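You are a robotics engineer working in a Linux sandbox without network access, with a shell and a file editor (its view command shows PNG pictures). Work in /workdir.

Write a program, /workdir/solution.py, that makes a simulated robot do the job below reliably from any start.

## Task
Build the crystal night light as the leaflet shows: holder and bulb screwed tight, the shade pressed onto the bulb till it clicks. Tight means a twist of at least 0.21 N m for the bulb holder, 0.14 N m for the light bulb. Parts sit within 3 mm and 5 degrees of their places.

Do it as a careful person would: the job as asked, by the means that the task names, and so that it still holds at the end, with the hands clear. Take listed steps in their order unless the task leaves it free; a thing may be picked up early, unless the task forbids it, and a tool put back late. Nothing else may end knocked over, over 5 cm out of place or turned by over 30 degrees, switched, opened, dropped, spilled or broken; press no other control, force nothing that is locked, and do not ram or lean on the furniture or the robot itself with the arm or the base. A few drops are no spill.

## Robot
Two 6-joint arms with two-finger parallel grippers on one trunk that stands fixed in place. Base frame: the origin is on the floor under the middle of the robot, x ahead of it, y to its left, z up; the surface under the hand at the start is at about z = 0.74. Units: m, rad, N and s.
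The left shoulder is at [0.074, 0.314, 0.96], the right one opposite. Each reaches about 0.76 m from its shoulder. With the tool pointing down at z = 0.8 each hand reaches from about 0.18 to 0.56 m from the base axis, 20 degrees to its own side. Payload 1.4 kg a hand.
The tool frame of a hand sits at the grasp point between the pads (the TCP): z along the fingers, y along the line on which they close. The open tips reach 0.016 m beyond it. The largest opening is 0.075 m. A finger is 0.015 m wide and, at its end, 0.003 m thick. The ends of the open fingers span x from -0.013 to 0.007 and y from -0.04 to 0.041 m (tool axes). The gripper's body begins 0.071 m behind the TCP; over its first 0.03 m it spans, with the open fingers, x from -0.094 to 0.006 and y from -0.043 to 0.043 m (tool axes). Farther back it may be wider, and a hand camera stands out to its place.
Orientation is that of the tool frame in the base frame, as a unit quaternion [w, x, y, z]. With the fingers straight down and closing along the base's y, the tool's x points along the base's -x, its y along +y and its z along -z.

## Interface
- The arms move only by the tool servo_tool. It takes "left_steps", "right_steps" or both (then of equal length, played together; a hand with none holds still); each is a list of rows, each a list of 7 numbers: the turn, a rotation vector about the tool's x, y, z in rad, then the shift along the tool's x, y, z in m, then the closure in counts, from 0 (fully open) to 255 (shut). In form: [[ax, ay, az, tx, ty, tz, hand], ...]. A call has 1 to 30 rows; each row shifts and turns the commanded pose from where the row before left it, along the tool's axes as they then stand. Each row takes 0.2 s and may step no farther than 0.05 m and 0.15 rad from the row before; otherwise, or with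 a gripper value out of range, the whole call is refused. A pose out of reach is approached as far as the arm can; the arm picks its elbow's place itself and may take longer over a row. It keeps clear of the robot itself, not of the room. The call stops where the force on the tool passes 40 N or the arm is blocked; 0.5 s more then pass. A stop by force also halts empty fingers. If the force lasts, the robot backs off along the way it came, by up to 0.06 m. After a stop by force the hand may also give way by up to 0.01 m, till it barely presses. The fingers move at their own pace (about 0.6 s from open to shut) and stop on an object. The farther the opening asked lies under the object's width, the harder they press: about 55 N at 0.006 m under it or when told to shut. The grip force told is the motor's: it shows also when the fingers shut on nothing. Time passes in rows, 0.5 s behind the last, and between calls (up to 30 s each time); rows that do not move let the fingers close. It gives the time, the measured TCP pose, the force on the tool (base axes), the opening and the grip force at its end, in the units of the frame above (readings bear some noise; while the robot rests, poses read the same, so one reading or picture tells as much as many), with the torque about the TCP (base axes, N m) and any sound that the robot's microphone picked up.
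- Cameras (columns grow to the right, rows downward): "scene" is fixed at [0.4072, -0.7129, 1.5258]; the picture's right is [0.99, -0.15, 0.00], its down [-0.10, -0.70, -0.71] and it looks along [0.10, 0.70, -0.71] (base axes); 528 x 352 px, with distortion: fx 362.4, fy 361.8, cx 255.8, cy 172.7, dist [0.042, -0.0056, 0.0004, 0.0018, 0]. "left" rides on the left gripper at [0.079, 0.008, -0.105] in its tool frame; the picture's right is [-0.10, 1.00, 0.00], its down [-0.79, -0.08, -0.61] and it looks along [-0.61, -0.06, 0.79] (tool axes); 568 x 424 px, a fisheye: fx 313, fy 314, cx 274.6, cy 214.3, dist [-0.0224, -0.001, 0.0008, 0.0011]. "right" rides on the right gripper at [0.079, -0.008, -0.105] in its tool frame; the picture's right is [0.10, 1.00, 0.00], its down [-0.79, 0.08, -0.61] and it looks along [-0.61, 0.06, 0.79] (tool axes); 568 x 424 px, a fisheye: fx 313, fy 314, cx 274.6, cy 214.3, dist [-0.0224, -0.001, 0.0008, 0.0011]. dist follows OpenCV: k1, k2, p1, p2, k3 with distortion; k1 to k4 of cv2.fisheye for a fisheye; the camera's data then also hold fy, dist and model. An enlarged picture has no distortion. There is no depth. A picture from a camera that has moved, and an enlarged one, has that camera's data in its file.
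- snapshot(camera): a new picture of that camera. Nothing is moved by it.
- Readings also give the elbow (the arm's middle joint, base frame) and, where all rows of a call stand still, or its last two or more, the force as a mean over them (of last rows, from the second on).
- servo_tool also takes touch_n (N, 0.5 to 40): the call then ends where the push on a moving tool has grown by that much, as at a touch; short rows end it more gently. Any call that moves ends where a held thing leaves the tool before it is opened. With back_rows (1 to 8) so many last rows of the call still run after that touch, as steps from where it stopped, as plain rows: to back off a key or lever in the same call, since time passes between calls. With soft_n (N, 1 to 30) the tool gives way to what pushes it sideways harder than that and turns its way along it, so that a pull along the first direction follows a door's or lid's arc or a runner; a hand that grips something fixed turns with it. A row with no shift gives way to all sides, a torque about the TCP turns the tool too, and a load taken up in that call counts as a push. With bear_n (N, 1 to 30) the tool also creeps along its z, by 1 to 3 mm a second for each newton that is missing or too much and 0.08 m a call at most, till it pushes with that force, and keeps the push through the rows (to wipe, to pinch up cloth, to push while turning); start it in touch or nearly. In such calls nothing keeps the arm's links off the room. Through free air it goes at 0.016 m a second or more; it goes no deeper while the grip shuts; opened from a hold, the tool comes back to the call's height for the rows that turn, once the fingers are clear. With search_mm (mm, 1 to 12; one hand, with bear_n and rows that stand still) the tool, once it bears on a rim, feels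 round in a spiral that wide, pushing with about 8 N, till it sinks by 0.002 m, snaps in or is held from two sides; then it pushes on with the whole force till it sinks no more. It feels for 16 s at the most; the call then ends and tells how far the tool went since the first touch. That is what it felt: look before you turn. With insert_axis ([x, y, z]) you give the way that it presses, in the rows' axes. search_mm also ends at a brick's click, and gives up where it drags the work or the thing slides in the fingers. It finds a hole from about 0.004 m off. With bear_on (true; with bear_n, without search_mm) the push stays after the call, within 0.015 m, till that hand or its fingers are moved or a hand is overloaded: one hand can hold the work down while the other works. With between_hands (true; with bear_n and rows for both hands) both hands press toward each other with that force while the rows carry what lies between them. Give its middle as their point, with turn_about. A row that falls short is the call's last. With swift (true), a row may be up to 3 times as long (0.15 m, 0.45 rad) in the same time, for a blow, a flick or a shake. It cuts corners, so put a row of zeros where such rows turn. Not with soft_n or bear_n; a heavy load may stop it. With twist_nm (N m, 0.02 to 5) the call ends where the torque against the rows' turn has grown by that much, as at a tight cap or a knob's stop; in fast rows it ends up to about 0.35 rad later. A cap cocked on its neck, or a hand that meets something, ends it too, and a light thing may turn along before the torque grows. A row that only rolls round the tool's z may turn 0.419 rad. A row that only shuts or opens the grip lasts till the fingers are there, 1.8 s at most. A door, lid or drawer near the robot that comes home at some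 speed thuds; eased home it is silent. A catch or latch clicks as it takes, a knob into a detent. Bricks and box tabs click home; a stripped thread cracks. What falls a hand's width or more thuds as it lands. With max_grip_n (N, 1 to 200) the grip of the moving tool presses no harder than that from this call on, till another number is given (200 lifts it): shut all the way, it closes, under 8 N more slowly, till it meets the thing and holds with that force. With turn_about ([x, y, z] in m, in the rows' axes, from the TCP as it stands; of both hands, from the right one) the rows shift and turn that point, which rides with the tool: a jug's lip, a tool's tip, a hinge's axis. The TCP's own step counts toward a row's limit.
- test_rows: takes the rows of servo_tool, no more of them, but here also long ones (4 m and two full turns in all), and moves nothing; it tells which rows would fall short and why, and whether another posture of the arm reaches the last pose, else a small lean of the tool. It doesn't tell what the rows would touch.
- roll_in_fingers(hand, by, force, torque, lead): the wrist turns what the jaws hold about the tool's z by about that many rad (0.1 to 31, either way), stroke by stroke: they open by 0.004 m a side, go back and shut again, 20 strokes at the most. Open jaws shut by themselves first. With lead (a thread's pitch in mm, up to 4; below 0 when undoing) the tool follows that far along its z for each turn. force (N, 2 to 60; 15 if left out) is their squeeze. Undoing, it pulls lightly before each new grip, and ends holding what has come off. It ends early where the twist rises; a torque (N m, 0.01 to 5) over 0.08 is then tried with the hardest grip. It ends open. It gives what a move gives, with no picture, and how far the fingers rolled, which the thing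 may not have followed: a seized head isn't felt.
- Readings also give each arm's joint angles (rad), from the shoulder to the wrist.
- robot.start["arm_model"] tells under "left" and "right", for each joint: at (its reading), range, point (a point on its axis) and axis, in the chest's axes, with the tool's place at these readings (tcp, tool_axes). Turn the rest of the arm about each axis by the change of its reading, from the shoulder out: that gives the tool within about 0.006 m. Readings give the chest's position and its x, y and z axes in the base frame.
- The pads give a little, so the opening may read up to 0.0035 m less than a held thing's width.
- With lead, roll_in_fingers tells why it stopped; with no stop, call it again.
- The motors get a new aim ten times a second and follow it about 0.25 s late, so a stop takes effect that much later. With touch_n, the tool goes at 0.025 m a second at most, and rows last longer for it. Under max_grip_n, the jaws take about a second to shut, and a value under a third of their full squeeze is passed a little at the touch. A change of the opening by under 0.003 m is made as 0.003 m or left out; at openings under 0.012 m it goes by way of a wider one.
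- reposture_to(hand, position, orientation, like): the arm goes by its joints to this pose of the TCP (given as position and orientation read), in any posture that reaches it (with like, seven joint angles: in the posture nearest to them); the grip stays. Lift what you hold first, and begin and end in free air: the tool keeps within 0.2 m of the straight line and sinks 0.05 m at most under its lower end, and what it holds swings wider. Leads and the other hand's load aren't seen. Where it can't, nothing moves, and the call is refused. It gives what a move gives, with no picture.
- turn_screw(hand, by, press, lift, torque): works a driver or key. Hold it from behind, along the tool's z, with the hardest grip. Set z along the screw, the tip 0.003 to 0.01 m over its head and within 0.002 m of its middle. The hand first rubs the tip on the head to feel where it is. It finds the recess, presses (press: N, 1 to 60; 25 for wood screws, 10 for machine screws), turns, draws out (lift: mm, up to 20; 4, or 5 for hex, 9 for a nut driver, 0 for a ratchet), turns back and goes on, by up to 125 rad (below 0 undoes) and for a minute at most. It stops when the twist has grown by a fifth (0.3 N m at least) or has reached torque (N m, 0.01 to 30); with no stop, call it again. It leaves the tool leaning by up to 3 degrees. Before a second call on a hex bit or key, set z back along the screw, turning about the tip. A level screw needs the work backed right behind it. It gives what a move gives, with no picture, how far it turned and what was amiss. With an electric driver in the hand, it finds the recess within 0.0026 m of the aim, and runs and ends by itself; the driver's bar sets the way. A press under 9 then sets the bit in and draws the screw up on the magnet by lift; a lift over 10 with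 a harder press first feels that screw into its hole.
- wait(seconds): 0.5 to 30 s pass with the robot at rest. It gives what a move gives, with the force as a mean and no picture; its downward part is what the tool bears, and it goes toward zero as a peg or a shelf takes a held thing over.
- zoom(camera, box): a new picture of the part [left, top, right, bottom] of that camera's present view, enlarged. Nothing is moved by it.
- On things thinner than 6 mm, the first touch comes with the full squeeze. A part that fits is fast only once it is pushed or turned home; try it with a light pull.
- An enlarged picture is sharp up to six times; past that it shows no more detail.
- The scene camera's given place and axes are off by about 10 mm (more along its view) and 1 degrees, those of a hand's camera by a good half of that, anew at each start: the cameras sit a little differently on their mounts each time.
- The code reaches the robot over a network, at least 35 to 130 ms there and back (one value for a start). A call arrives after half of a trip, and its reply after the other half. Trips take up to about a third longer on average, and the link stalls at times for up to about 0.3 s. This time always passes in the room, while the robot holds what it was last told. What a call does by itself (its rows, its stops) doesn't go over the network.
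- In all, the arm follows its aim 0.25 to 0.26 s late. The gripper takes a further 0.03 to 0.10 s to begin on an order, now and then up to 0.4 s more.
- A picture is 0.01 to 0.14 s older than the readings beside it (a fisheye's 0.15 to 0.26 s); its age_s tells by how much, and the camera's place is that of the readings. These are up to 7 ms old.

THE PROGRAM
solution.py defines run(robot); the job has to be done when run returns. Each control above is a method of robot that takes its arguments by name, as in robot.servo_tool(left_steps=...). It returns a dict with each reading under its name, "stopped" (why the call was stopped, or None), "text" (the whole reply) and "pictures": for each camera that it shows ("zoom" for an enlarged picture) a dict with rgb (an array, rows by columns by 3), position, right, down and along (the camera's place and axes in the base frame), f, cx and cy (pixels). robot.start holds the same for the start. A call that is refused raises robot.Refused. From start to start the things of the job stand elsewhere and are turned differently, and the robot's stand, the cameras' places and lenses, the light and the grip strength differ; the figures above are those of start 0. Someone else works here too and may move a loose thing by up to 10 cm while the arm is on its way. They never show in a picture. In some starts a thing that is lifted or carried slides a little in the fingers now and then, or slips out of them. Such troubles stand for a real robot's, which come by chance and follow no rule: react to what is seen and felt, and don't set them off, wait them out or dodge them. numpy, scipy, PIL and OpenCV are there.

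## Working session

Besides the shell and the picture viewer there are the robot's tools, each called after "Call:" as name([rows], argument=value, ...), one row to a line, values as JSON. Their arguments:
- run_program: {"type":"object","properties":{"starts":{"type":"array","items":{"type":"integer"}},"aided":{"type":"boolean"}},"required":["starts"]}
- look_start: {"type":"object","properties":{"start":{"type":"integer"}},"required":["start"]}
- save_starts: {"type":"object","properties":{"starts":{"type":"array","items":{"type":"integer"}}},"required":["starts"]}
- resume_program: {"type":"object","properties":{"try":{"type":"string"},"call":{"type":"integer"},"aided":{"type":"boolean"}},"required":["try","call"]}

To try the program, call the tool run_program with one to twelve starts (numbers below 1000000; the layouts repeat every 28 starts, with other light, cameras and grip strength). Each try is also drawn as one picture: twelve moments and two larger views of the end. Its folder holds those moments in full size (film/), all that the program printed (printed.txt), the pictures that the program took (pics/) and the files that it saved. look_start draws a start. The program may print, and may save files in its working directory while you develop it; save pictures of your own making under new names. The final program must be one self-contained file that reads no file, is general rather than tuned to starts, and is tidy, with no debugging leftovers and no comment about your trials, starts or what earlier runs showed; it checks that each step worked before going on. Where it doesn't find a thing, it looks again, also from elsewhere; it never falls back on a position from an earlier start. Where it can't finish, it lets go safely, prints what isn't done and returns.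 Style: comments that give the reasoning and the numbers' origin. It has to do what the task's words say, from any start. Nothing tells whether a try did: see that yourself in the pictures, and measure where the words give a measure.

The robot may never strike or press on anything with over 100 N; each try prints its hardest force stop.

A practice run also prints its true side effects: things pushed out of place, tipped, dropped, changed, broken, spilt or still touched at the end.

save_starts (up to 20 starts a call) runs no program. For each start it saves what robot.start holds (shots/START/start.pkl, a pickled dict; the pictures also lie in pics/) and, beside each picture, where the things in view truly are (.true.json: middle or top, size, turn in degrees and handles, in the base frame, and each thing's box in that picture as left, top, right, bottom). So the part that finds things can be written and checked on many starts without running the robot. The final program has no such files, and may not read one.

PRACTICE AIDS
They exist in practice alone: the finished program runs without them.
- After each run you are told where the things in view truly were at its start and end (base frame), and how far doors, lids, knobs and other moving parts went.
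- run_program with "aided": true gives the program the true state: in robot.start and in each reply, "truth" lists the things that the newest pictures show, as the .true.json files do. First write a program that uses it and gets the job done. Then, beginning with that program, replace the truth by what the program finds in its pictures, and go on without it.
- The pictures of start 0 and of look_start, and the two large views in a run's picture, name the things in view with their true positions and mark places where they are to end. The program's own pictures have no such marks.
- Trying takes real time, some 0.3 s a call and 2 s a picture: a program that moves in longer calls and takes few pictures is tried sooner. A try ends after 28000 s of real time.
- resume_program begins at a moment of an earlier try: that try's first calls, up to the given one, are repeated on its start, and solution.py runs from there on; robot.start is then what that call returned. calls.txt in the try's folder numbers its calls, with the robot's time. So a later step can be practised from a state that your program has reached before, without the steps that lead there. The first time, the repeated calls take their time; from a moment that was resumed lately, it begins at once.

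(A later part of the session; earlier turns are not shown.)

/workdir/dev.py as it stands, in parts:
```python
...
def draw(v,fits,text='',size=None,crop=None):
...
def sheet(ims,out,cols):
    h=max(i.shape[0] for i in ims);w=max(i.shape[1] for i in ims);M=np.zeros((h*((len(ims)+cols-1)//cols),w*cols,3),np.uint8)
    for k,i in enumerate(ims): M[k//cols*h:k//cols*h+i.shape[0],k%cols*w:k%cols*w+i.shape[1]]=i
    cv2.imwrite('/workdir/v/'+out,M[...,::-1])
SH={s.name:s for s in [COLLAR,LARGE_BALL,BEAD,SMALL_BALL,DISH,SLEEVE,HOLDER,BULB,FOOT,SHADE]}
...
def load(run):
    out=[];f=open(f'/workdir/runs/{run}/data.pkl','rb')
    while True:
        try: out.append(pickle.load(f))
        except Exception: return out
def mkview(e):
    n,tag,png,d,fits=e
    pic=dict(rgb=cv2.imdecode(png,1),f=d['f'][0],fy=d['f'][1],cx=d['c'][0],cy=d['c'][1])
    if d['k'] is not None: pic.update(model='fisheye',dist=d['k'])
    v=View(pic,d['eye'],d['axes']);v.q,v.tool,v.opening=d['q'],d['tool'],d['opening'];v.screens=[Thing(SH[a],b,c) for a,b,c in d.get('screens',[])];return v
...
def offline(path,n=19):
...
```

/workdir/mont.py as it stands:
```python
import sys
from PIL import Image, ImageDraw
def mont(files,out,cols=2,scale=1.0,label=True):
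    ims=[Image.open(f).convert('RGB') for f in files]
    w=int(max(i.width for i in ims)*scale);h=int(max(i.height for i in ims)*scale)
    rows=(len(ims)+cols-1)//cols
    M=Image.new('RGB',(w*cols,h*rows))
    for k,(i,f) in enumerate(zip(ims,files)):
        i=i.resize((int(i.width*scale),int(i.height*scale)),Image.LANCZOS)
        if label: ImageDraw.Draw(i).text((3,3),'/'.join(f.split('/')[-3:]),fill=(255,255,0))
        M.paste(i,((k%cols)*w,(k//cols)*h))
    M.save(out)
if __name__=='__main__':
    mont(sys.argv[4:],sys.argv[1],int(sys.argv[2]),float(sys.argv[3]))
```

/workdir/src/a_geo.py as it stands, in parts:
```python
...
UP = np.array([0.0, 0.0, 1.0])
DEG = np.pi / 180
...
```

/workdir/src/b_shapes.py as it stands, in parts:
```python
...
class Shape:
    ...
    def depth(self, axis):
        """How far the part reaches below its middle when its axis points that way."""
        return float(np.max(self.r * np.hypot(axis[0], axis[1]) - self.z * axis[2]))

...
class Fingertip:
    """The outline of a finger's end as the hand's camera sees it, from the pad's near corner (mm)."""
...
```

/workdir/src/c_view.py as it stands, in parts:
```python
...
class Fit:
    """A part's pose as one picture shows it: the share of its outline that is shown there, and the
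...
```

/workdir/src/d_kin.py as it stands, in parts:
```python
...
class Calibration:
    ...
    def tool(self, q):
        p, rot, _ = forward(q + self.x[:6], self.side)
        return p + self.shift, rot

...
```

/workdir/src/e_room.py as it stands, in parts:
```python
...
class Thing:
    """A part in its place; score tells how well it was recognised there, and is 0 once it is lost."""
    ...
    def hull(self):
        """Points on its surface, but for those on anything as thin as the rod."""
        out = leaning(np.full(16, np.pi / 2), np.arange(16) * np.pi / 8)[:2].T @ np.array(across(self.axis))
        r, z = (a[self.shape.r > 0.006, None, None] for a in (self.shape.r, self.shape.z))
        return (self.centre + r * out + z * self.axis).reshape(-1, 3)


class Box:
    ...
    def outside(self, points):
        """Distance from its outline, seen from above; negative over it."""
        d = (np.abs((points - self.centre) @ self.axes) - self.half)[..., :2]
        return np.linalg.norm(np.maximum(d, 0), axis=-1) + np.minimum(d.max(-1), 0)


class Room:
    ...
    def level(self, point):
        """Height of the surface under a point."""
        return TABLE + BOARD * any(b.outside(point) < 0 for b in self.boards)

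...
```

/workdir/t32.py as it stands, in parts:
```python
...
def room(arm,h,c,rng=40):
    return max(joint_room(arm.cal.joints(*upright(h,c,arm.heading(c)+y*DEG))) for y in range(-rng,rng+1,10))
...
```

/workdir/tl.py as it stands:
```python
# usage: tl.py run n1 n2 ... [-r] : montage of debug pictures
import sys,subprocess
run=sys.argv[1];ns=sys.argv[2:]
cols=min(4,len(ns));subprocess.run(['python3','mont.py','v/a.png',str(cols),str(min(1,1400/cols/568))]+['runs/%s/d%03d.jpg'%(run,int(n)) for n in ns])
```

```bash
cd /workdir && cat src/e9.py; ls runs | tr '\n' ' '; grep -l test_rows runs/*/calls.txt | head; d=$(grep -l test_rows runs/*/calls.txt | head -1); ls $(dirname $d) | head -20; head -c 1200 $(dirname $d)/printed.txt
```

```text
def experiment(j):
    A=j.left;R=j.robot;rng=np.random.default_rng(1);out=[]
    A.follow([A.reach(np.array([.36,.3,1.0]),attitude(0,.3))],rest=2);j.park(j.right)
    p0,r0,_=forward(A.command,'left');t0=time.time()
    while len(out)<700 and time.time()-t0<420:
        p=rng.uniform([.16,-.15,.755],[.45,.56,1.0])
        if rng.random()<.6:p[2]=.76
        rot=attitude(j.heading(A,p)+rng.uniform(-2,2),rng.uniform(-.4,1.0 if p[2]<.8 else 1.6));q=inverse(p,rot,'left')
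        if joint_room(q)<.05: continue
        c,_=A.spheres(q)
        if c[:,0].min()>.24: continue
        P,RR,_=forward(np.linspace(A.command,q,9),'left')
        rows=[[*map(float,rotvec(RR[i].T@RR[i+1])),*map(float,RR[i].T@(P[i+1]-P[i])),0] for i in range(8)]
        r=R.test_rows(left_steps=rows);out.append((q,r['text']))
        if len(out)<4: j.say(r)
    pickle.dump((A.command,out),open('probe.pkl','wb'))
001_start0 003_start0 004_start0 004_start2 004_start4 005_start0 005_start3 006_start0 007_start0 008_start19 008_start5 009_start5 010_start14 010_start5 011_start5 012_start14 012_start3 012_start5 013_start5 014_start5 015_start5 016_start15 016_start8 017_start11 018_start11 019_start19 020_start19 021_start19 022_start19 023_start19 024_start19 025_start19 026_start19 027_start19 028_start19 029_start19 030_start19 031_start19 032_start19 033_start19 034_start19 035_start5 036_start28 036_start29 036_start30 036_start31 036_start32 036_start34 036_start37 036_start38 036_start40 036_start44 036_start45 036_start46 037_start56 037_start57 037_start59 037_start60 037_start62 037_start65 037_start66 037_start68 037_start69 037_start72 037_start73 037_start74 039_start84 039_start85 039_start86 039_start88 039_start89 039_start93 040_start114 040_start115 041_start112 041_start113 041_start116 041_start117 041_start118 041_start119 041_start120 041_start121 041_start122 041_start126 041_start128 041_start129 042_start113 042_start115 042_start120 042_start121 042_start123 042_start124 042_start125 042_start127 042_start128 042_start130 042_start131 042_start140 runs/003_start0/calls.txt
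runs/013_start5/calls.txt
calls.txt
film
film.png
pics
printed.txt
solution.py
start 0.0 [0.2204, 0.5087, 0.9646] [-0.004, -0.005, 1.0, 0.003] [0.2, -0.5, -0.6] 0.0751 None ['scene', 'right', 'left'] 0.0
zero 0.8 [0.2204, 0.5087, 0.9646] [-0.004, -0.005, 1.0, 0.003] [0.0, 0.5, 0.2] 0.0751 None [] 0.59
zero 1.6 [0.2204, 0.5087, 0.9646] [-0.004, -0.005, 1.0, 0.003] [-0.1, -0.7, -0.2] 0.0751 None [] 1.13
zero 2.5 [0.2204, 0.5087, 0.9646] [-0.004, -0.005, 1.0, 0.003] [-0.7, -0.7, 0.1] 0.0751 None [] 1.78
time: 2.5
left_position: [0.2204, 0.5087, 0.9646]
left_orientation: [-0.004, -0.005, 1.0, 0.003]
left_contact_force: [-0.7, -0.7, 0.1]
left_mean force: [-0.04, -0.23, 0.2]
left_torque: [-0.02, 0.02, -0.01]
left_gripper_width: 0.0751
left_grasp_force: 0.0
left_joint angles: [-0.791, 0.08, 0.0, 1.805, 1.258, 1.583, -0.778]
left_elbow: [0.089, 0.3289, 1.2231]
right_position: [0.293, -0.4115, 0.9632]
right_orientation: [-0.011, 0.006, 1.0, -0.004]
right_contact_force: [-0.3, -0.2, 0.1]
right_mean force: [0.24, -0.24, 0.08]
right_torque: [0.03, -0.04, -0.01]
right_gripper_width: 0.0751
right_grasp_force: 0.0
right_joint angles: [-0.375, 0.12, 0.0, 1.77, 1.271, 1.587, -0.363]
right_elbow: [0.108, -0.319, 1.222]
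left joints allow a turn about the tool's z of: [1.222, -2
```

```bash
cd /workdir && head -c 1500 runs/013_start5/log.txt; python3 - <<'E'
import pickle,collections,re
c,out=pickle.load(open('/workdir/runs/013_start5/probe.pkl','rb'))
C=collections.Counter(re.sub(r'[-\d.]+','#',t)[:330] for q,t in out)
for k,v in C.most_common(6): print(v,repr(k))
E
grep test_rows runs/013_start5/calls.txt | cut -c1-60 | head -5
```

```text
4 {'stopped': None, 'text': 'every row is in reach', 'every row is in reach': '', 'truth': [{'name': 'night light foot', 'centre': [0.426, 0.094, 0.838], 'size': [0.104, 0.104, 0.196], 'yaw': 46.0, 'tilt': 0, 'foot_top_z': [0.74, 0.936]}, {'name': 'bronze collar', 'centre': [0.524, 0.394, 0.754], 'size': [0.034, 0.034, 0.012], 'yaw': -17.0, 'tilt': 0, 'foot_top_z': [0.748, 0.76]}, {'name': 'large crystal ball', 'centre': [0.447, 0.344, 0.769], 'size': [0.046, 0.046, 0.042], 'yaw': -70.0, 'tilt': 2, 'foot_top_z': [0.747, 0.791]}, {'name': 'brass bead', 'centre': [0.293, 0.43, 0.754], 'size': [0.024, 0.024, 0.012], 'yaw': -107.0, 'tilt': 0, 'foot_top_z': [0.748, 0.76]}, {'name': 'small crystal ball', 'centre': [0.48, 0.259, 0.764], 'size': [0.037, 0.037, 0.033], 'yaw': 177.0, 'tilt': 0, 'foot_top_z': [0.748, 0.781]}, {'name': 'drip dish', 'centre': [0.26, 0.224, 0.755], 'size': [0.068, 0.068, 0.022], 'yaw': 35.0, 'tilt': 13, 'foot_top_z': [0.733, 0.776]}, {'name': 'candle sleeve', 'centre': [0.384, 0.426, 0.767], 'size': [0.022, 0.022, 0.038], 'yaw': 55.0, 'tilt': 0, 'foot_top_z': [0.748, 0.786]}, {'name': 'bulb holder', 'centre': [0.319, -0.328, 0.763], 'size': [0.03, 0.03, 0.038], 'yaw': 21.0, 'tilt': 90, 'foot_top_z': [0.746, 0.78]}, {'name': 'light bulb', 'centre': [0.273, -0.223, 0.764], 'size': [0.042, 0.04, 0.07], 'yaw': -134.0, 'tilt': 73, 'foot_top_z':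 [0.735, 0.793]}, {'name': 'small lampshade', 'centre': [0.414, -0.114, 0.795], 'size': [0.123, 0.123, 0.094], 'yaw': -523 'every row is in reach'
59 "left hand would fall short: row # (row #: the arm would meet the robot's body; short by # m and # rad; no clear posture reaches the last pose from here; it does with the tool turned by [#, #, #] rad about the base axes)"
42 "left hand would fall short: row #, # (row #: the arm would meet the robot's body; short by # m and # rad; no clear posture reaches the last pose from here)"
39 "left hand would fall short: row # (row #: the arm would meet the robot's body; short by # m and # rad; no clear posture reaches the last pose from here)"
23 "left hand would fall short: row #, # (row #: the arm would meet the robot's body; short by # m and # rad; no clear posture reaches the last pose from here; it does with the tool turned by [#, #, #] rad about the base axes)"
9 "left hand would fall short: row #, #, # (row #: the arm would meet the robot's body; short by # m and # rad; no clear posture reaches the last pose from here)"
3 3.8 s test_rows
4 3.9 s test_rows
5 3.9 s test_rows
6 4.0 s test_rows
7 4.1 s test_rows
```

```bash
cd /workdir && sed -n '/STEP 1/,$p' runs/042_start124/log.txt | cut -c1-230 | head -100
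```

```text
64 ##### STEP 1 call 57 cpu 28
64 === drag left [574.5 -49.3 740. ] [400. -60. 740.] 0.07 64 40.62 0
77 #38 t foot 0.77/0.76 measure [ 3.5 -7.3  0. ] 0.752
79 #39 rod 0.97/1.00 shaft [-1.5  0.7 90.4]
83   rod gripped 0.0097
85   dragged [10.4  9.7 -1.4] [-8.3 -7.8  0. ]
85    TRUTH t foot [555 -46 838] t0 y23;
87   dragged [-0.5  0.1  0.1] [-7.9 -7.9  0. ]
87    TRUTH t foot [508 -58 838] t0 y23;
89   dragged [ 3.2 -0.1  1.4] [-10.4  -7.8   0. ]
89    TRUTH t foot [476 -58 838] t1 y24;
90   dragged [-2.5 -1.7  2.4] [-8.5 -6.4  0. ]
90    TRUTH t foot [434 -62 838] t0 y24;
92   dragged [ 0.1 -0.6  2.6] [-8.6 -6.   0. ]
92    TRUTH t foot [402 -61 838] t0 y25;
93   dragged [ 0.1 -0.4  3.1] [-8.6 -5.7  0. ]
93    TRUTH t foot [402 -61 838] t0 y25;
103 #40 t foot 0.77/0.78 measure [ 2.3 -2.2  1. ] 1.089
103    TRUTH t foot [402 -61 838] t0 y25;
108 #42 collar 0.95/1.00 inspect [-3.7  1.1  4.6] 21.1 1.79
108   margin 0.161 [0.95, 0.78] 21.1
108 === grasp bronze collar left shift 1.825 (-10, np.int64(4)) 11.11
108    TRUTH collar [321 304 752] t21 y84;
112 #43 collar 0.95/1.00 measure [-1.4 -0.4  1. ] 0.8974
114 #44 collar 0.24/0.78 measure [ 11.5 -10.3   2.7] 18.85
114 TROUBLE the bronze collar is not where it was
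120 LOCATE bronze collar
122 #45 collar 0.89/1.00 new [281.9 318.3 750.3] 1.232 4.472 0.9053 0.56
122 #46 collar 0.48/1.00 new [217.9 -26.6 776.5] 87.67 15.28 0.6933 0.9241
122    TRUTH collar [285 318 746] t0 y101;
127 #49 collar 0.90/1.00 inspect [-0.6  0.2  1.6] 0.8094 0.4694
127   margin 0.1559 [0.9, 0.74] 0.8094
127 === grasp bronze collar left  1.48 (20, np.int64(1)) 20
127    TRUTH collar [285 318 746] t0 y101;
132 #50 collar 0.91/1.00 measure [-2.9 -1.2  1. ] 1.285
134 #51 collar 0.95/1.00 measure [ 0.6 -0.4  1. ] 0.3472
135 #52 collar 0.95/1.00 measure [-2.  -0.1  0.1] 0.3566
  STOP stopped in row 3 (left hand): the force on the tool passed its limit at 42 N (the readings are from after the stop); the commanded pose is now the measured one
143 TROUBLE the left arm was stopped: stopped in row 3 (left hand): the force on the tool passed its limit at 42 N (the readings are from after the stop); the commanded pose is now the measured one
154 #54 collar 0.89/1.00 inspect [-0.   0.6 -2.1] 0.9807 0.2995
154   margin 0.1521 [0.89, 0.74] 0.9807
154 === grasp bronze collar left  1.494 (20, np.int64(1)) 20
154    TRUTH collar [285 318 746] t0 y101;
159 #55 collar 0.93/1.00 measure [-1.3 -0.7  0.9] 1.03
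160 #56 collar 0.94/1.00 measure [0.9 0.4 1. ] 0.3636
162 #57 collar 0.93/1.00 measure [-2.2 -0.4 -0.4] 0.4432
  STOP stopped in row 3 (left hand): the force on the tool passed its limit at 40 N (the readings are from after the stop); the commanded pose is now the measured one
167 TROUBLE the left arm was stopped: stopped in row 3 (left hand): the force on the tool passed its limit at 40 N (the readings are from after the stop); the commanded pose is now the measured one
178 #59 collar 0.90/1.00 inspect [ 0.4 -1.2 -1.5] 1.003 0.6514
178   margin 0.1617 [0.9, 0.74] 1.003
178 === grasp bronze collar left  1.608 (25, np.int64(1)) 25
178    TRUTH collar [285 318 746] t0 y101;
183 #60 collar 0.94/1.00 measure [-2.4 -0.9  1. ] 1.423
184 #61 collar 0.95/1.00 measure [ 0.  -0.7  0.8] 0.2395
186 #62 collar 0.94/1.00 measure [-1.4  0.3 -0.3] 0.2468
  STOP stopped in row 3 (left hand): the force on the tool passed its limit at 41 N (the readings are from after the stop); the commanded pose is now the measured one
194 TROUBLE the left arm was stopped: stopped in row 3 (left hand): the force on the tool passed its limit at 41 N (the readings are from after the stop); the commanded pose is now the measured one
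206 #64 collar 0.90/1.00 inspect [ 0.5  0.7 -1.4] 0.8373 0.5989
206   margin 0.1625 [0.9, 0.74] 0.8373
206 === grasp bronze collar left  1.626 (45, np.int64(2)) 45
206    TRUTH collar [285 318 746] t0 y101;
212 #65 collar 0.91/1.00 measure [-2.1 -1.7  0.9] 0.9691
214 #66 collar 0.92/1.00 measure [0.1 0.  0.9] 0.3076
215 #67 collar 0.93/1.00 measure [-2.2 -1.5  0.4] 0.5428
  STOP stopped in row 3 (left hand): the force on the tool passed its limit at 46 N (the readings are from after the stop); the commanded pose is now the measured one
222 TROUBLE the left arm was stopped: stopped in row 3 (left hand): the force on the tool passed its limit at 46 N (the readings are from after the stop); the commanded pose is now the measured one
232 #68 l ball 0.20/1.00 new [351.4 479.6 741.9] 3.518 -19.09 0.4243 0.8418
235 #70 collar 0.90/1.00 inspect [ 1.3  0.5 -2.2] 0.7772 0.8731
235   margin 0.1651 [0.9, 0.74] 0.7772
235 === grasp bronze collar left  1.68 (45, np.int64(2)) 45
235    TRUTH collar [285 318 746] t0 y101;
241 #71 collar 0.91/1.00 measure [-3.3 -0.1  1.5] 1.071
242 #72 collar 0.91/1.00 measure [-0.4 -0.5  0.8] 0.1744
244 #73 collar 0.95/1.00 measure [-2.2  0.6  0.3] 0.3581
254 at grasp 2.03 8 [-0.8  1.5  1.7]
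259 gripped 0.0462 9.9
259 TROUBLE the bronze collar is not squarely between the fingers
271 #75 collar 0.89/1.00 inspect [ 0.6  1.3 -2.5] 0.8465 0.4822
271   margin 0.1472 [0.89, 0.74] 0.8465
271 === grasp bronze collar left  1.704 (25, np.int64(1)) 25
271    TRUTH collar [284 318 746] t0 y101;
276 #76 collar 0.94/1.00 measure [-2.3 -1.4  0.5] 1.253
278 #77 collar 0.91/1.00 measure [-0.4  0.1  0.4] 0.2277
279 #78 collar 0.93/1.00 measure [-0.7  0.1  0.5] 0.2208
  STOP stopped in row 3 (left hand): the force on the tool passed its limit at 43 N (the readings are from after the stop); the commanded pose is now the measured one
289 TROUBLE the left arm was stopped: stopped in row 3 (left hand): the force on the tool passed its limit at 43 N (the readings are from after the stop); the commanded pose is now the measured one
299 END ['t foot'] cpu 51
```

```bash
cd /workdir && python3 tl.py 042_start124 43 44 49 52 57 62 67 73; python3 - <<'E'
from dev import *
j=offline('042_start124/state1')
for b in j.room.boards: print(b.centre,np.arctan2(b.axes[1,0],b.axes[0,0])/DEG, b.outside(np.array([.283,.318,.746])))
M=pickle.load(open('runs/042_start124/moves.pkl','rb'))
for m in M:
    if 133<m['t']<144 or 108<m['t']<115: 
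        p,rot=j.left.cal.tool(m['q']);print('%.0f'%m['t'],m['n'],p*1000,(m['c']-m['q'])*1000,m['F'])
E
```

```text
[ 0.45 -0.31  0.74] 7.499999999999999 0.5258860319973687
[0.45 0.28 0.74] -3.0 0.04254507295529247
108 5 [324.84 292.56 845.18] [  8.35  15.06  20.3  -30.61  10.31   1.98] [-0.8, 0.3, 0.8]
112 1 [311.1  302.93 813.91] [-11.81  18.57  10.24 -24.24 -14.34 -23.26] [0.2, 0.6, 0.8]
114 3 [315.54 304.04 787.98] [-10.49  15.8   22.15 -29.45 -14.34 -16.98] [0.4, -0.7, 1.0]
134 3 [273.02 313.67 776.85] [ 10.85  20.54  10.94 -21.22  13.27  10.89] [0.1, -0.1, 2.0]
135 1 [271.42 313.66 765.69] [ 13.98  16.21  11.68 -38.2   13.27  10.89] [0.4, 0.2, 2.8]
137 3 [271.71 313.46 765.07] [ 13.26  38.72  11.68 -67.04   8.27  13.55] [-3.2, 0.0, 14.8]
138 2 [271.83 313.17 764.65] [  9.54  58.67  11.68 -93.41   1.27  16.3 ] [-6.7, -1.6, 23.7]
139 2 [270.06 312.88 762.76] [   4.43   68.27   11.68 -118.08   -5.73   19.82] [-7.9, -0.4, 30.0]
140 2 [269.91 312.88 762.23] [   4.43   75.41   11.68 -140.     -5.73   29.05] [-10.0, -0.3, 34.5]
141 2 [269.97 313.22 761.92] [   4.43   80.52   11.68 -159.91   -7.73   38.26] [-10.4, -2.2, 37.3]
143 2 [271.4  313.13 764.75] [0. 0. 0. 0. 0. 0.] [-1.7, -1.0, 11.9]
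```

View /workdir/v/a.png

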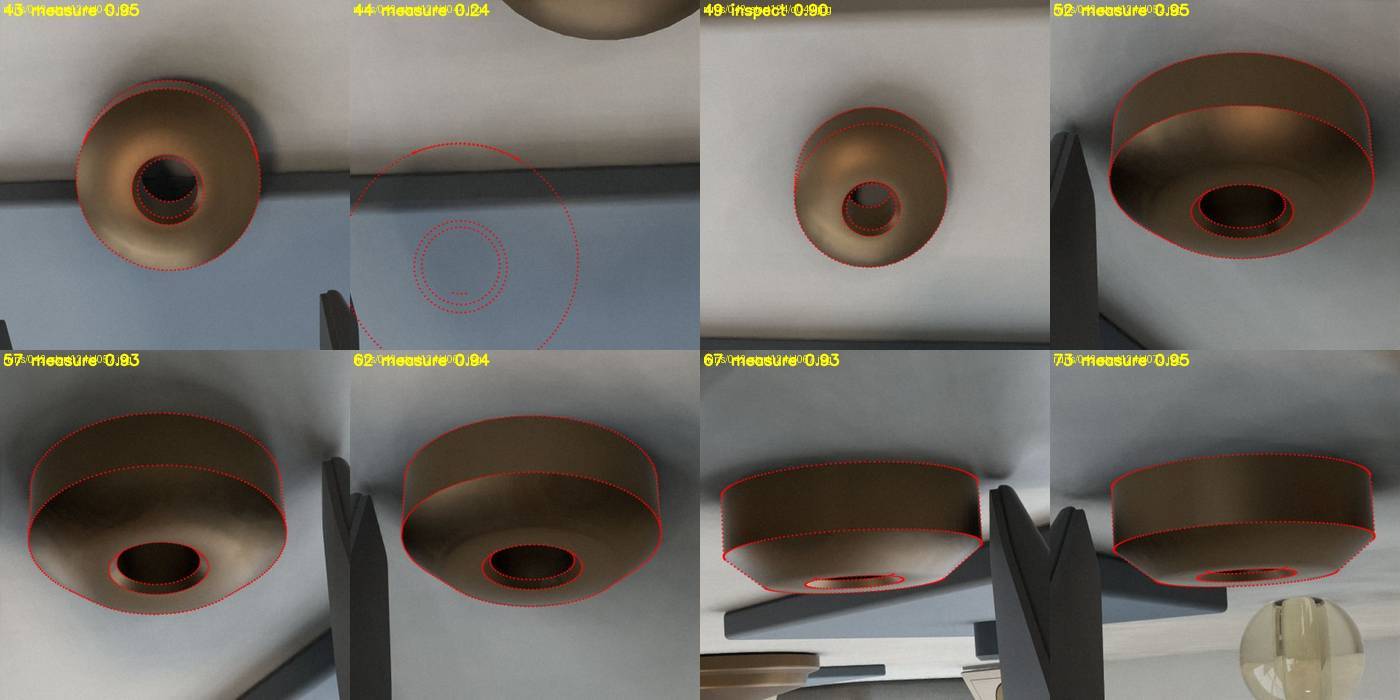

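```bash
cd /workdir && sed -n '1,30p' runs/042_start124/log.txt | cut -c1-150 | grep -E "tip"; python3 - <<'E'
from dev import *
j=offline('042_start124/state1');a=j.left
print('cal',a.cal.x[:6]/DEG,a.cal.x[6:12]*1000,a.cal.x[12:]/DEG,len(a.cal.tips),len(a.cal.sightings))
E={e[0]:e for e in load('042_start124')};ims=[]
for n in (52,57,62,67,73,78):
    e=E[n];v=mkview(e);nm,c,ax,s=e[4][0];p,rot=v.tool
    tips=[p+rot@[x,sg*v.opening/2,.016] for sg in (-1,1) for x in (.0056,-.005)]
    print(n,'collar',c*1000,'tcp',p*1000,'tips z',np.array(tips)[:,2]*1000,'roll',rot[2,1]/DEG,'axis',ax/DEG, 'open',v.opening)
    ims.append(draw(v,[Fit(Fingertip(rot,sg),p+rot@(Fingertip.CORNER+[0,sg*v.opening/2,0]),UP) for sg in (-1,1)],str(n)))
sheet(ims[1:4],'a.png',3)
E
```

```text
3 #0 gertip 0.80/1.00 tip [-4.2 -0.3  8.3]
3 #1 gertip 0.94/1.00 tip [-1.5  0.4  2.5]
38 #22 gertip 0.98/1.00 tip [ 1.4 -3.3 -6.7]
38 #23 gertip 0.98/1.00 tip [ 2.4 -3.9 -8.9]
cal [-0.    1.39  1.7  -0.25  1.19  0.6 ] [0.01 0.   4.27 0.98 3.07 6.25] [ 0.03 -0.63 -0.37] 2 31
52 collar [275.22 316.31 754.05] tcp [271.46 313.47 765.42] tips z [748.06 751.62 748.89 752.45] roll 0.9993307575305067 axis [ 1.24 -0.3  57.28] open 0.0477
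57 collar [276.16 317.27 753.38] tcp [272.37 320.79 764.81] tips z [748.2  751.76 747.51 751.07] roll -0.8320547810705569 axis [ 1.06  0.39 57.28] open 0.0475
62 collar [275.25 316.53 753.39] tcp [272.79 312.09 764.88] tips z [747.66 752.21 748.39 752.93] roll 0.8786191822536435 axis [ 1.38 -0.37 57.28] open 0.0475
67 collar [275.32 314.56 754.08] tcp [267.11 318.65 764.77] tips z [750.35 757.86 748.69 756.2 ] roll -2.0209056544308543 axis [ 1.08  0.59 57.28] open 0.0471
73 collar [274.21 318.15 754.42] tcp [269.93 313.24 764.9 ] tips z [749.29 756.81 750.04 757.57] roll 0.9064507326102794 axis [ 1.19 -0.51 57.28] open 0.0479
78 collar [275.15 317.35 753.31] tcp [272.69 320.71 764.92] tips z [748.26 752.76 747.86 752.36] roll -0.4826828214540108 axis [ 1.16  0.46 57.28] open 0.0479
```

View /workdir/v/a.png

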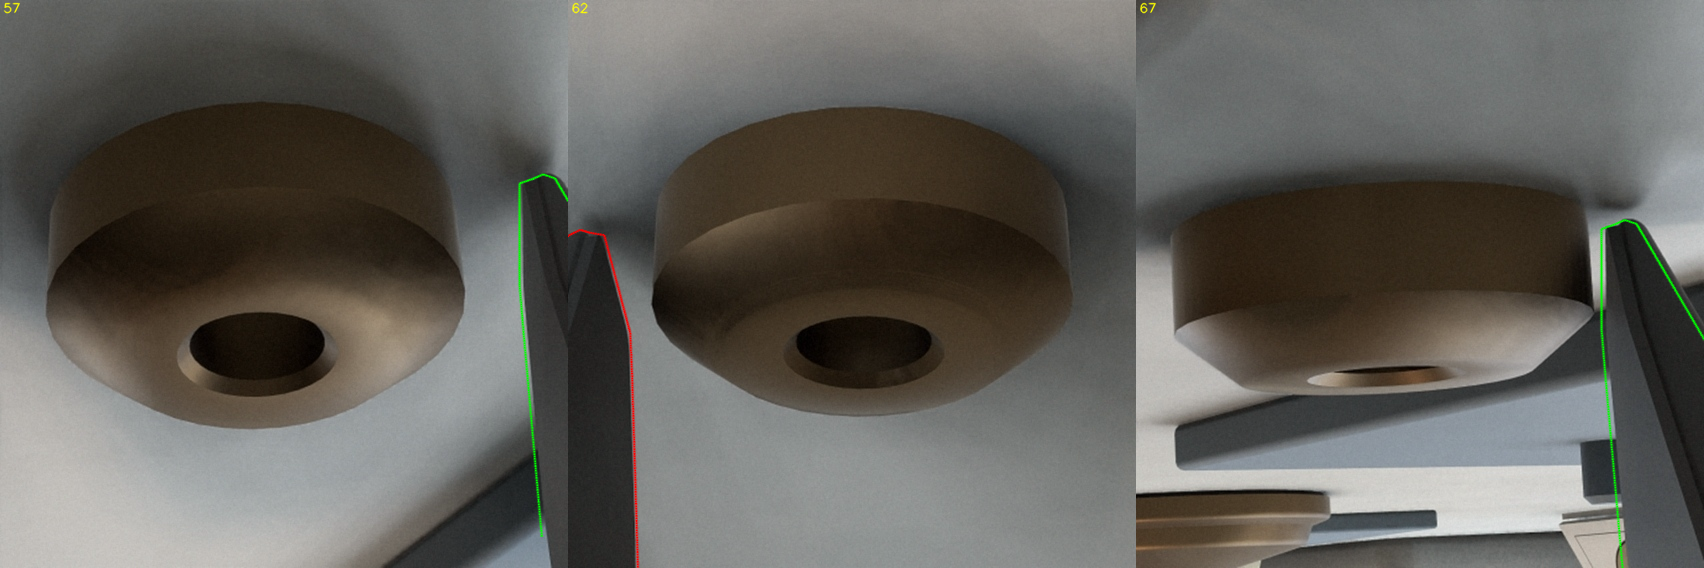

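```bash
cd /workdir && grep -B5 "force on the tool passed" runs/042_start121/log.txt runs/042_start140/log.txt | grep -v TROUBLE | cut -c1-150 | sed 's/runs.042_start//;s/.log.txt//' | head -24; cat > t67.py <<'E'
from dev import *
import re
# height bias of the last look before each grip
for run in sorted(glob.glob('runs/042_*')):
    if not os.path.isdir(run): continue
    j=offline(run[5:]+'/state1');o=[];E=load(run[5:])
    for e,f in zip(E,E[1:]):
        if e[1]=='measure' and f[1]=='hold' and e[4][0][0]==f[4][0][0]:
            nm,c,a,s=e[4][0];t=Thing(SH[nm],c,a);h=t.hull();low=h[h[:,2]<h[:,2].min()+.001].mean(0)
            o.append('%s%+.0f'%(nm.split()[-1][:3],(c[2]-t.shape.depth(a)-j.room.level(low))*1000))
    print(run[-3:],*o)
E
python3 t67.py
```

```text
121-273 === grasp brass bead left  0.6835 (35, np.int64(1)) 35
121-273    TRUTH s bead [409  56 746] t0 y2;
121-278 #77 s bead 0.94/1.00 measure [ 0.9 -0.8  0.5] 0.9293
121-280 #78 s bead 0.95/1.00 measure [-1.   0.5 -0.4] 0.1793
121-281 #79 s bead 0.95/1.00 measure [ 0.2  0.7 -0.2] 0.09223
121:  STOP stopped in row 3 (left hand): the force on the tool passed its limit at 41 N (the readings are from after the stop); 
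--
121-302    TRUTH s bead [409  56 746] t0 y2;
121-308 #82 s bead 0.94/1.00 measure [-0.1 -0.3  1.2] 0.781
121-310 #83 s bead 0.94/1.00 measure [-0.6 -0.2  0.1] 0.1833
121-311 #84 s bead 0.95/1.00 measure [ 0.3  1.  -0.6] 0.1783
121-321 at grasp 1.422 8 [-0.3 -0.2  1.3]
121:  STOP stopped in row 1 (left hand): the force on the tool passed its limit at 40 N (the readings are from after the stop); 
--
140-738 #149 t bulb 0.69/1.00 measure [ 0.  -0.4 -0.7] 0.1452
140-748 at grasp 1.571 8 [-1.   1.3 -0.1]
140-750 gripped 0.0408 15.2
140-751 #150 t bulb 0.66/0.97 hold [ 0.1 -0.4 -0.3] 1.281 [-15.6  -0.4   7.2] -76.29 1.264
140-754 #151 t bulb 0.74/0.96 hold [ 0.2 -0.  -0.3] 0.362 [-15.4  -0.5   6.8] -76.56 1.497
140:  STOP stopped in row 1 (right hand): the force on the tool passed its limit at 40 N (the readings are from after the stop);
113 col+16 bal+4 bal+7 bea+6 bal+6 dis+7 dis+10 sle+2 sle+2 hol+2 hol+4
115 col-3 col+5 bal+17 bea+4 bal+18 dis-2 sle+4 hol+1 bul+1 lam+1
120 col+3 bal+4 bea+3 bal+3 dis+6 dis+4 sle+3 hol+3 bul+4 lam+2
121 col+3 bal+4 bea+5 bal+5 dis+6 sle+2 hol+3 bul+3 lam+2
123 col-2 bal-6 bea+2 bal+2 dis-3 sle-2 hol+5 bul+4 lam+5
124
125 col-2 bal-4 bea+4 bal-3 dis-4 sle-2 hol-2 bul+2 bul-1 lam+3
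127 col-3 col-5 bal-5 bea-4 bal-5 dis-5 sle-5 hol+11 bul+1 bul+1 lam+0
128 col+4 bal+3 bea+2 bal+3 dis+7 dis+4 sle+6
130 col+7 bal-4 bea-3 bal-3 bal-4 dis-0 sle-1 hol+5 bul+5 lam+1
131 col-2 bal-3 bea-5 bal-4 dis-5 sle-5 hol+0 bul-3 bul-7 lam-4
140 col+1 bal-0 bea-0 bal-0 bal+1 dis-1 sle-1 hol+5 bul+5 bul+7 lam+5
```

```bash
cd /workdir && sed -n '/STEP 8/,$p' runs/042_start127/log.txt | grep -v -E "stroke|TRUTH t foot \[[0-9 -]*\] t0 y[-0-9]*; t bulb|measure|margin" | cut -c1-200 | head -120
```

```text
722 ##### STEP 8 call 473 cpu 72
736 #156 t bulb 0.88/1.00 inspect [3.9 2.2 3.9] 73.86 1.345
736 === grasp light bulb right  0.2739 (70, np.int64(0)) 3.86
736    TRUTH t bulb [ 402 -220  756] t73 y47;
749 at grasp 0.5537 7 [-0.4 -0.1 -0.5]
751 gripped 0.0409 10.7
752 #160 t bulb 0.75/0.97 hold [-4.6  0.3  1.4] 1.336 [14.1  0.3  8.7] 70.17 -1.187
752 set_on 70.17 72.22 2.218
758 #161 t bulb 0.78/0.96 hold [ 0.2  0.1 -0.4] 0.8629 [14.2  0.4  8.3] 70.81 -1.76
761   step 0.5222
761 #163 t bulb 0.79/0.97 hold [ 0.1 -0.  -0.4] 1.605 [14.4  0.3  7.9] 72.41 -1.616
767   step 0.4936
770   on [2.9 4.4 3.9]
772 TROUBLE the light bulb has not gone onto its thread
777 set_on 72.41 71.82 1.823
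778 #165 t bulb 0.77/0.96 hold [-0.1  0.1  0. ] 0.4707 [14.3  0.4  8. ] 72.08 -1.953
781   step 0.7028
781 #167 t bulb 0.79/0.96 hold [-0.1  0.   0.1] 0.1055 [14.2  0.4  8. ] 71.98 -1.95
785   step 0.9529
788   on [3.2 4.1 2.5]
790 TROUBLE the light bulb has not gone onto its thread
795 SET ASIDE light bulb
801 #169 t bulb 0.69/0.97 hold [-0.7 -0.   0.7] 1.043 [13.6  0.4  8.8] 70.98 -1.653
813 #171 t bulb 0.85/1.00 inspect [4.4 1.4 3.1] 71.95 0.6223
813 === grasp light bulb right  0.5201 (70, np.int64(0)) 4.606
813    TRUTH t bulb [ 413 -203  756] t73 y62;
827 at grasp 1.281 8 [-1.3  0.2 -0.6]
829 gripped 0.0407 11.8
830 #175 t bulb 0.71/1.00 hold [ 1.9 -0.2  0.4] 0.7832 [12.1 -0.2  9.1] 69.66 0.6007
830 set_on 69.66 71.84 1.844
836 #176 t bulb 0.79/1.00 hold [ 0.1  0.  -0.1] 0.2148 [12.2 -0.1  9. ] 69.8 0.437
840   step 0.9423
840 #178 t bulb 0.79/1.00 hold [-0.1  0.   0.2] 0.867 [12.1 -0.1  9.2] 68.93 0.3827
844   step 0.8262
848   on [1.4 0.1 1.2]
848 #180 t bulb 0.73/1.00 hold [-0.1 -0.   0.3] 1.026 [12.  -0.2  9.5] 67.91 0.5207
852   turned [ 0.2  2.1 -0.2]
854 #181 t bulb 0.83/0.87 on lamp [-2.5  1.4  5.1]
872 steady 0.5781 -24.95
873 steadied 0.0656
873    TRUTH t foot [394 -53 838] t0 y59; p dish [394 -54 874] t0 y-24;
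873 screw 35 130
879   gap 8.239
941   gap 4.176
954   gap 2.958
1020 ##### STEP 9 call 635 cpu 83
1030 #192 pshade 0.79/1.00 inspect [-1.1  2.1  1.6] 0.2938 0.3846
1030 === grasp small lampshade right  2.099 (45, np.int64(2)) 45
1030    TRUTH pshade [ 491 -367  795] t0 y-121;
1045 at grasp 1.376 8 [ 0.3 -0.1 -1.2]
1046 gripped 0.0139 30
1047 #196 pshade 0.81/0.90 hold [ 0.8 -0.1  0.6] 0.3839 [29.3 -0.1 38.1] 45.41 0.06445
1052 #197 candle 0.71/0.95 candle [ 6.6 -3.8 -1.7]
1059 #198 pshade 0.85/0.89 hold [-0.1  0.  -0.6] 0.5404 [29.2 -0.  37.6] 44.88 -0.03667
1059 #199 candle 0.66/0.92 candle [ 2.1 -0.  -0.7]
1059 #200 pshade 0.79/1.00 shade [15.  -1.6 68.8] [0.9 0.3]
1059    TRUTH t bulb [394 -57 980] t0 y87; pshade [ 406  -56 1075] t0 y-44;
1063 #201 pshade 0.84/0.90 hold [-0.  0.  0.] 0.0421 [29.2 -0.  37.6] 44.89 -0.0756
1063 #202 candle 0.62/0.74 candle [ 0.3 -0.6 -0.1]
1063 #203 pshade 0.74/1.00 shade [-2.6 -1.1 32.5] [0.8 1. ]
1063    TRUTH t bulb [394 -57 980] t0 y87; pshade [ 389  -56 1038] t1 y-44;
1066 #204 pshade 0.85/0.90 hold [-0.  0.  0.] 0.02452 [29.2 -0.  37.6] 44.9 -0.09873
1066 #205 candle 0.65/0.64 candle [ 0.3 -1.1 -0. ]
1066 #206 pshade 0.77/1.00 shade [-1.2  1.1 13.2] [0.4 0.7]
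1066    TRUTH t bulb [394 -57 980] t0 y87; pshade [ 391  -54 1019] t1 y-43;
1071   lower 0.008 [ 1.3 -0.3 -1.1]
1071   lower 0.006 [ 1.3 -0.3  0.9]
1076   lower 0.004 [ 0.1 -0.6  1.6]
1077   lower 0.002 [ 0.2 -0.5  1.1]
1081   lower 0 [2.5 1.6 1.3]
1086   lower -0.002 [2.  1.1 1.7]
1090   lower -0.004 [2.5 2.2 2.6]
1090    TRUTH t bulb [394 -56 980] t0 y87; pshade [ 393  -54 1006] t1 y-43;
1093   press 2 True [-0.2 -0.2 -0.2] [-0.6  0.4 -0.1] [-1.5, 0.0, 3.6] 
1095   press 4 True [-0.1 -0.2  0.3] [-0.4  0.2 -0.2] [-3.0, -0.4, 6.3] 
1096   press 6.444 True [ 0.6 -0.6 -0.2] [-0.2  0.2 -0.1] [-1.7, -0.4, 7.0] 
1098   press 8.889 True [ 0.3 -0.9 -0.2] [-0.  -0.1 -0. ] [-0.2, -1.1, 9.6] 
1099   press 11.33 True [ 0.3 -1.2 -1.3] [ 0.2 -0.3  0. ] [-0.9, -1.3, 12.8] 
1101   press 13.78 True [-0.4 -1.  -1.3] [ 0.3 -0.4 -0. ] [-0.7, -2.2, 15.1] 
1102   press 16.22 True [-0.4 -1.3 -1.8] [ 0.4 -0.4  0. ] [0.2, -1.7, 18.8] 
1104   press 18.67 True [-1.  -1.7 -3.5] [ 0.6 -0.6  0. ] [0.3, -2.6, 21.4] 
1105   press 21.11 True [-0.6 -1.9 -7.9] [ 0.8 -0.9  0.1] [-0.8, -1.6, 21.7] 
1107   press 23.56 True [-1.  -1.5 -9.2] [ 0.8 -0.5  0.1] [-0.5, -2.7, 24.9] 
1108   press 26 True [-0.5 -0.6 -9.3] [0.5 0.  0.1] [-1.8, -2.9, 27.4] 
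1108    TRUTH t bulb [394 -56 980] t0 y87; pshade [ 394  -53 1006] t3 y-43;
1114 #207 pshade 0.87/1.00 on lamp [1.4 2.3 2.2]
1114 TROUBLE the shade has not clicked
1119 press again right 0.1047 29
1124 TROUBLE the night light foot is not where it was
1130 LOCATE night light foot
1137 #209 t foot 0.74/0.50 new [392.9 -58.9 736.6] 1.338 -3.44 0.8247 0.48
1137    TRUTH t foot [394 -56 838] t0 y55;
1137 press again right 0.08187 26
1154   press 2 True [ 0.1 -0.1 -0. ] [-0.   0.2  0. ] [2.0, 1.5, 7.6] 
1155   press 4 True [-0.1 -0.1 -0.2] [ 0.1  0.2 -0.1] [-0.4, 0.2, 7.6] 
1157   press 6.615 True [-0.2 -0.2 -0.8] [ 0.2  0.  -0.1] [-1.5, -1.5, 7.3] 
1158   press 9.231 True [-0.  -0.4 -0.8] [ 0.3  0.1 -0.1] [0.8, -0.2, 12.9] 
1160   press 11.85 True [ 0.1 -0.6 -0.8] [ 0.3  0.1 -0. ] [1.0, -0.2, 14.9] 
1162   press 14.46 True [-0.2 -0.8 -1.4] [ 0.4 -0.  -0. ] [0.3, 0.2, 17.6] 
1163   press 17.08 True [-0.6 -1.1 -1.5] [ 0.5 -0.1 -0. ] [-0.7, -0.8, 18.9] 
1165   press 19.69 True [-1.2 -1.5 -3. ] [ 0.6 -0.4 -0. ] [0.2, 0.0, 21.7] 
1166   press 22.31 True [-1.4 -2.  -5.1] [ 0.8 -0.4  0. ] [0.2, -0.4, 24.3] 
1168   press 24.92 True [-1.3 -1.9 -7.6] [ 1.  -0.7  0. ] [-0.7, -0.7, 24.9] 
1169   press 27.54 True [-1.1 -1.8 -8.9] [ 0.9 -0.6  0. ] [-1.9, -1.8, 28.2] 
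1171   press 30.15 True [-0.7 -0.7 -9.9] [ 0.5 -0.4 -0.1] [-1.7, -1.6, 30.5] 
1172   press 32.77 True [ 24.9  18.4 -26.2] [-2.   2.9 -0.4] [5.0, 1.1, 26.4] 
1172    TRUTH t bulb [394 -56 980] t0 y87; pshade [ 400  -50 1002] t47 y-45;
1181 TROUBLE the shade has not clicked
1181 press again right 0.05687 26
1185 TROUBLE the night light foot is not where it was
1190 LOCATE night light foot
1197 #214 t foot 0.74/0.59 new [393.7 -60.8 734.6] 1.023 -5.445 0.8113 0.48
1197    TRUTH t foot [394 -56 838] t0 y55;
1197 press again right 0.07752 26
1205 TROUBLE the night light foot is not where it was
1205 LOCATE night light foot
1213 #217 t foot 0.73/0.59 new [392.3 -59.  737. ] 1.444 -3.008 0.8197 0.48
1213    TRUTH t foot [394 -56 838] t0 y55;
1213 press again right 0.0766 26
1221 TROUBLE the night light foot is not where it was
```

```bash
cd /workdir && for f in runs/039_*/log.txt runs/041_*/log.txt runs/042_*/log.txt; do if grep -q "  press " $f; then echo "== ${f:5:12}"; grep -E -B1 -A1 "^[0-9]+   press" $f | grep -v -E "^--|lower" | awk '/TRUTH/{print; next} /press/{last=$0; if ($0 ~ /snap/) print; next}' | sed -E 's/^[0-9]+ +//; s/ y-?[0-9]+;/;/g' | cut -c1-110 | head -3 | tr '\n' '|'; echo; fi; done; sed -n '/STEP 8/,/STEP 9/p' runs/042_start127/log.txt | tail -22 | cut -c1-140
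```

```text
== 039_start88/
TRUTH t bulb [331   8 980] t0; pshade [ 332    8 1007] t0;|press 11.12 True [-0.3 -1.1 -2. ] [ 1.  -0.6 -0. ] [-1.2, -2.4, 10.9] snap|TRUTH t bulb [331   8 980] t0; pshade [ 331    7 1006] t2;|
== 041_start116
TRUTH t bulb [333  15 980] t0; pshade [ 334   16 1007] t0;|press 18.67 True [-1.5 -2.5 -3.2] [ 1.2 -0.5  0.1] [-0.9, -1.1, 19.9] snap|TRUTH t bulb [333  15 980] t0; pshade [ 333   15 1006] t0;|
== 041_start117
TRUTH t bulb [296 -35 980] t1; pshade [ 296  -34 1007] t1;|press 15.5 True [-0.9 -3.4 -3.6] [ 1.  -0.6  0.3] [-0.2, -4.8, 19.7] snap|TRUTH t bulb [295 -37 980] t0; pshade [ 295  -37 1006] t0;|
== 041_start118
TRUTH t bulb [331   3 980] t0; pshade [ 332    4 1007] t1;|press 16.22 True [-0.5 -1.9 -2.7] [ 0.8 -0.4  0.1] [-0.2, -1.0, 17.4] snap|TRUTH t bulb [331   3 980] t0; pshade [ 331    3 1006] t0;|
== 041_start119
TRUTH t bulb [315  10 980] t0; pshade [ 314   12 1007] t1;|press 16.22 True [ 0.1 -3.4 -5. ] [ 1.3 -0.4  0.4] [1.7, -1.4, 19.1] snap|TRUTH t bulb [315  10 980] t0; pshade [ 315   10 1006] t0;|
== 041_start122
TRUTH t bulb [360 -98 980] t0; pshade [ 361  -98 1007] t0;|press 16.27 True [ 0.1 -2.2 -1.8] [ 0.9 -0.5  0.2] [1.0, -2.3, 19.2] snap|TRUTH t bulb [361 -98 980] t0; pshade [ 361  -98 1006] t0;|
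== 042_start115
TRUTH t bulb [419 -84 980] t0; pshade [ 419  -83 1007] t0;|press 17.33 True [-2.6 -1.8 -5.8] [ 0.7 -1.  -0.1] [0.7, -1.4, 20.7] snap|TRUTH t bulb [419 -84 980] t0; pshade [ 419  -83 1006] t0;|
== 042_start120
TRUTH t bulb [314  62 980] t0; pshade [ 314   62 1007] t0;|press 17.33 True [-1.  -1.1 -1.7] [ 0.8 -0.4 -0. ] [0.1, -1.2, 18.6] snap|TRUTH t bulb [314  62 980] t0; pshade [ 314   62 1006] t1;|
== 042_start121
TRUTH t bulb [294 -36 980] t1; pshade [ 294  -35 1007] t1;|press 9 True [-1.3 -1.9 -1.6] [ 0.4 -0.7  0. ] [-1.6, -3.5, 11.4] snap|TRUTH t bulb [294 -37 980] t0; pshade [ 294  -37 1006] t1;|
== 042_start123
TRUTH t bulb [376 -13 980] t0; pshade [ 377  -12 1007] t0;|press 17.8 True [-2.4 -1.7 -3.1] [ 0.9 -0.6 -0.1] [-1.2, -1.3, 20.1] snap|TRUTH t bulb [376 -13 980] t0; pshade [ 376  -13 1006] t0;|
== 042_start125
TRUTH t bulb [294  62 980] t0; pshade [ 295   63 1007] t0;|press 17.33 True [-1.4 -0.8 -3.1] [ 0.7 -0.3 -0.1] [-0.4, -0.8, 19.5] snap|TRUTH t bulb [294  62 980] t0; pshade [ 294   63 1006] t0;|
== 042_start127
TRUTH t bulb [394 -56 980] t0; pshade [ 393  -54 1006] t1;|TRUTH t bulb [394 -56 980] t0; pshade [ 394  -53 1006] t3;|TRUTH t bulb [394 -56 980] t0; pshade [ 400  -50 1002] t47;|
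== 042_start130
TRUTH t bulb [304 -32 980] t0; pshade [ 305  -31 1007] t0;|press 16.22 True [-2.8  0.  -3.4] [ 0.2 -0.9 -0.4] [0.3, -0.3, 17.8] snap|TRUTH t bulb [304 -32 980] t0; pshade [ 304  -32 1006] t1;|
== 042_start131
TRUTH t bulb [354 -10 980] t0; pshade [ 354   -9 1007] t0;|press 17.8 True [ 0.9 -4.2 -4. ] [ 1.3 -0.2  0.5] [0.4, -3.8, 19.6] snap|TRUTH t bulb [354  -9 980] t0; pshade [ 354   -9 1006] t0;|
== 042_start140
TRUTH t bulb [384 -38 980] t0; pshade [ 384  -37 1007] t0;|press 18.4 True [-2.2 -2.7 -5.4] [ 1.1 -0.8 -0.1] [-0.7, 0.6, 20.0] snap|TRUTH t bulb [384 -38 980] t0; pshade [ 384  -38 1006] t0;|
951    TRUTH t foot [395 -55 838] t0 y57; t bulb [395 -55 982] t0 y-30;
954 #189 holder 0.86/0.89 measure [0.9 1.3 0.2] 0.6376
954 #190 t bulb 0.83/0.84 measure [-0.5 -1.1 -1.1] 0.5472
954   gap 2.958
962   stroke True 0.32 49.83 [-2.6 -0.8 -3. ] 0.0409 0.06 -0.03437 0 None
962    TRUTH t foot [395 -55 838] t0 y57; t bulb [395 -55 981] t0 y-81;
972   stroke True 0.32 49.94 [-2.1 -1.6 -2.5] 0.0394 0.05 -0.03237 -0.01 None
972    TRUTH t foot [395 -55 838] t0 y57; t bulb [395 -55 981] t0 y-131;
982   stroke True 0.32 50.31 [-1.5 -1.7 -3.4] 0.0407 0.06 -0.02621 0 None
982    TRUTH t foot [395 -56 838] t0 y57; t bulb [395 -56 981] t0 y178;
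991   stroke True 0.32 50.12 [-1.4 -2.  -3.1] 0.0403 0.06 -0.02734 0.03 None
991    TRUTH t foot [395 -56 838] t0 y56; t bulb [395 -56 980] t0 y127;
  STOP stopped in row 21 (right hand): the torque grew by the amount asked; the commanded pose is now the measured one
1002   stroke False 0.32 36.89 [-2.6 -2.3 -2.2] 0.0398 0.05 0 -0.05 None
1002    TRUTH t foot [394 -56 838] t0 y55; t bulb [394 -56 980] t0 y90;
  STOP stopped in row 5 (right hand): the torque grew by the amount asked; the commanded pose is now the measured one
1006   stroke False 0.32 1.278 [-1.  -2.1 -2. ] 0.04 -0.11 0 0.05 None
1006    TRUTH t foot [394 -57 838] t0 y55; t bulb [393 -56 980] t0 y88;
  STOP stopped in row 5 (right hand): the torque grew by the amount asked; the commanded pose is now the measured one
1010   stroke False 0.32 0.4762 [-1.1 -1.8 -3.4] 0.0405 -0.07 0 0.03 None
1010    TRUTH t foot [393 -57 838] t0 y55; t bulb [392 -57 980] t0 y86;
1020 ##### STEP 9 call 635 cpu 83
```

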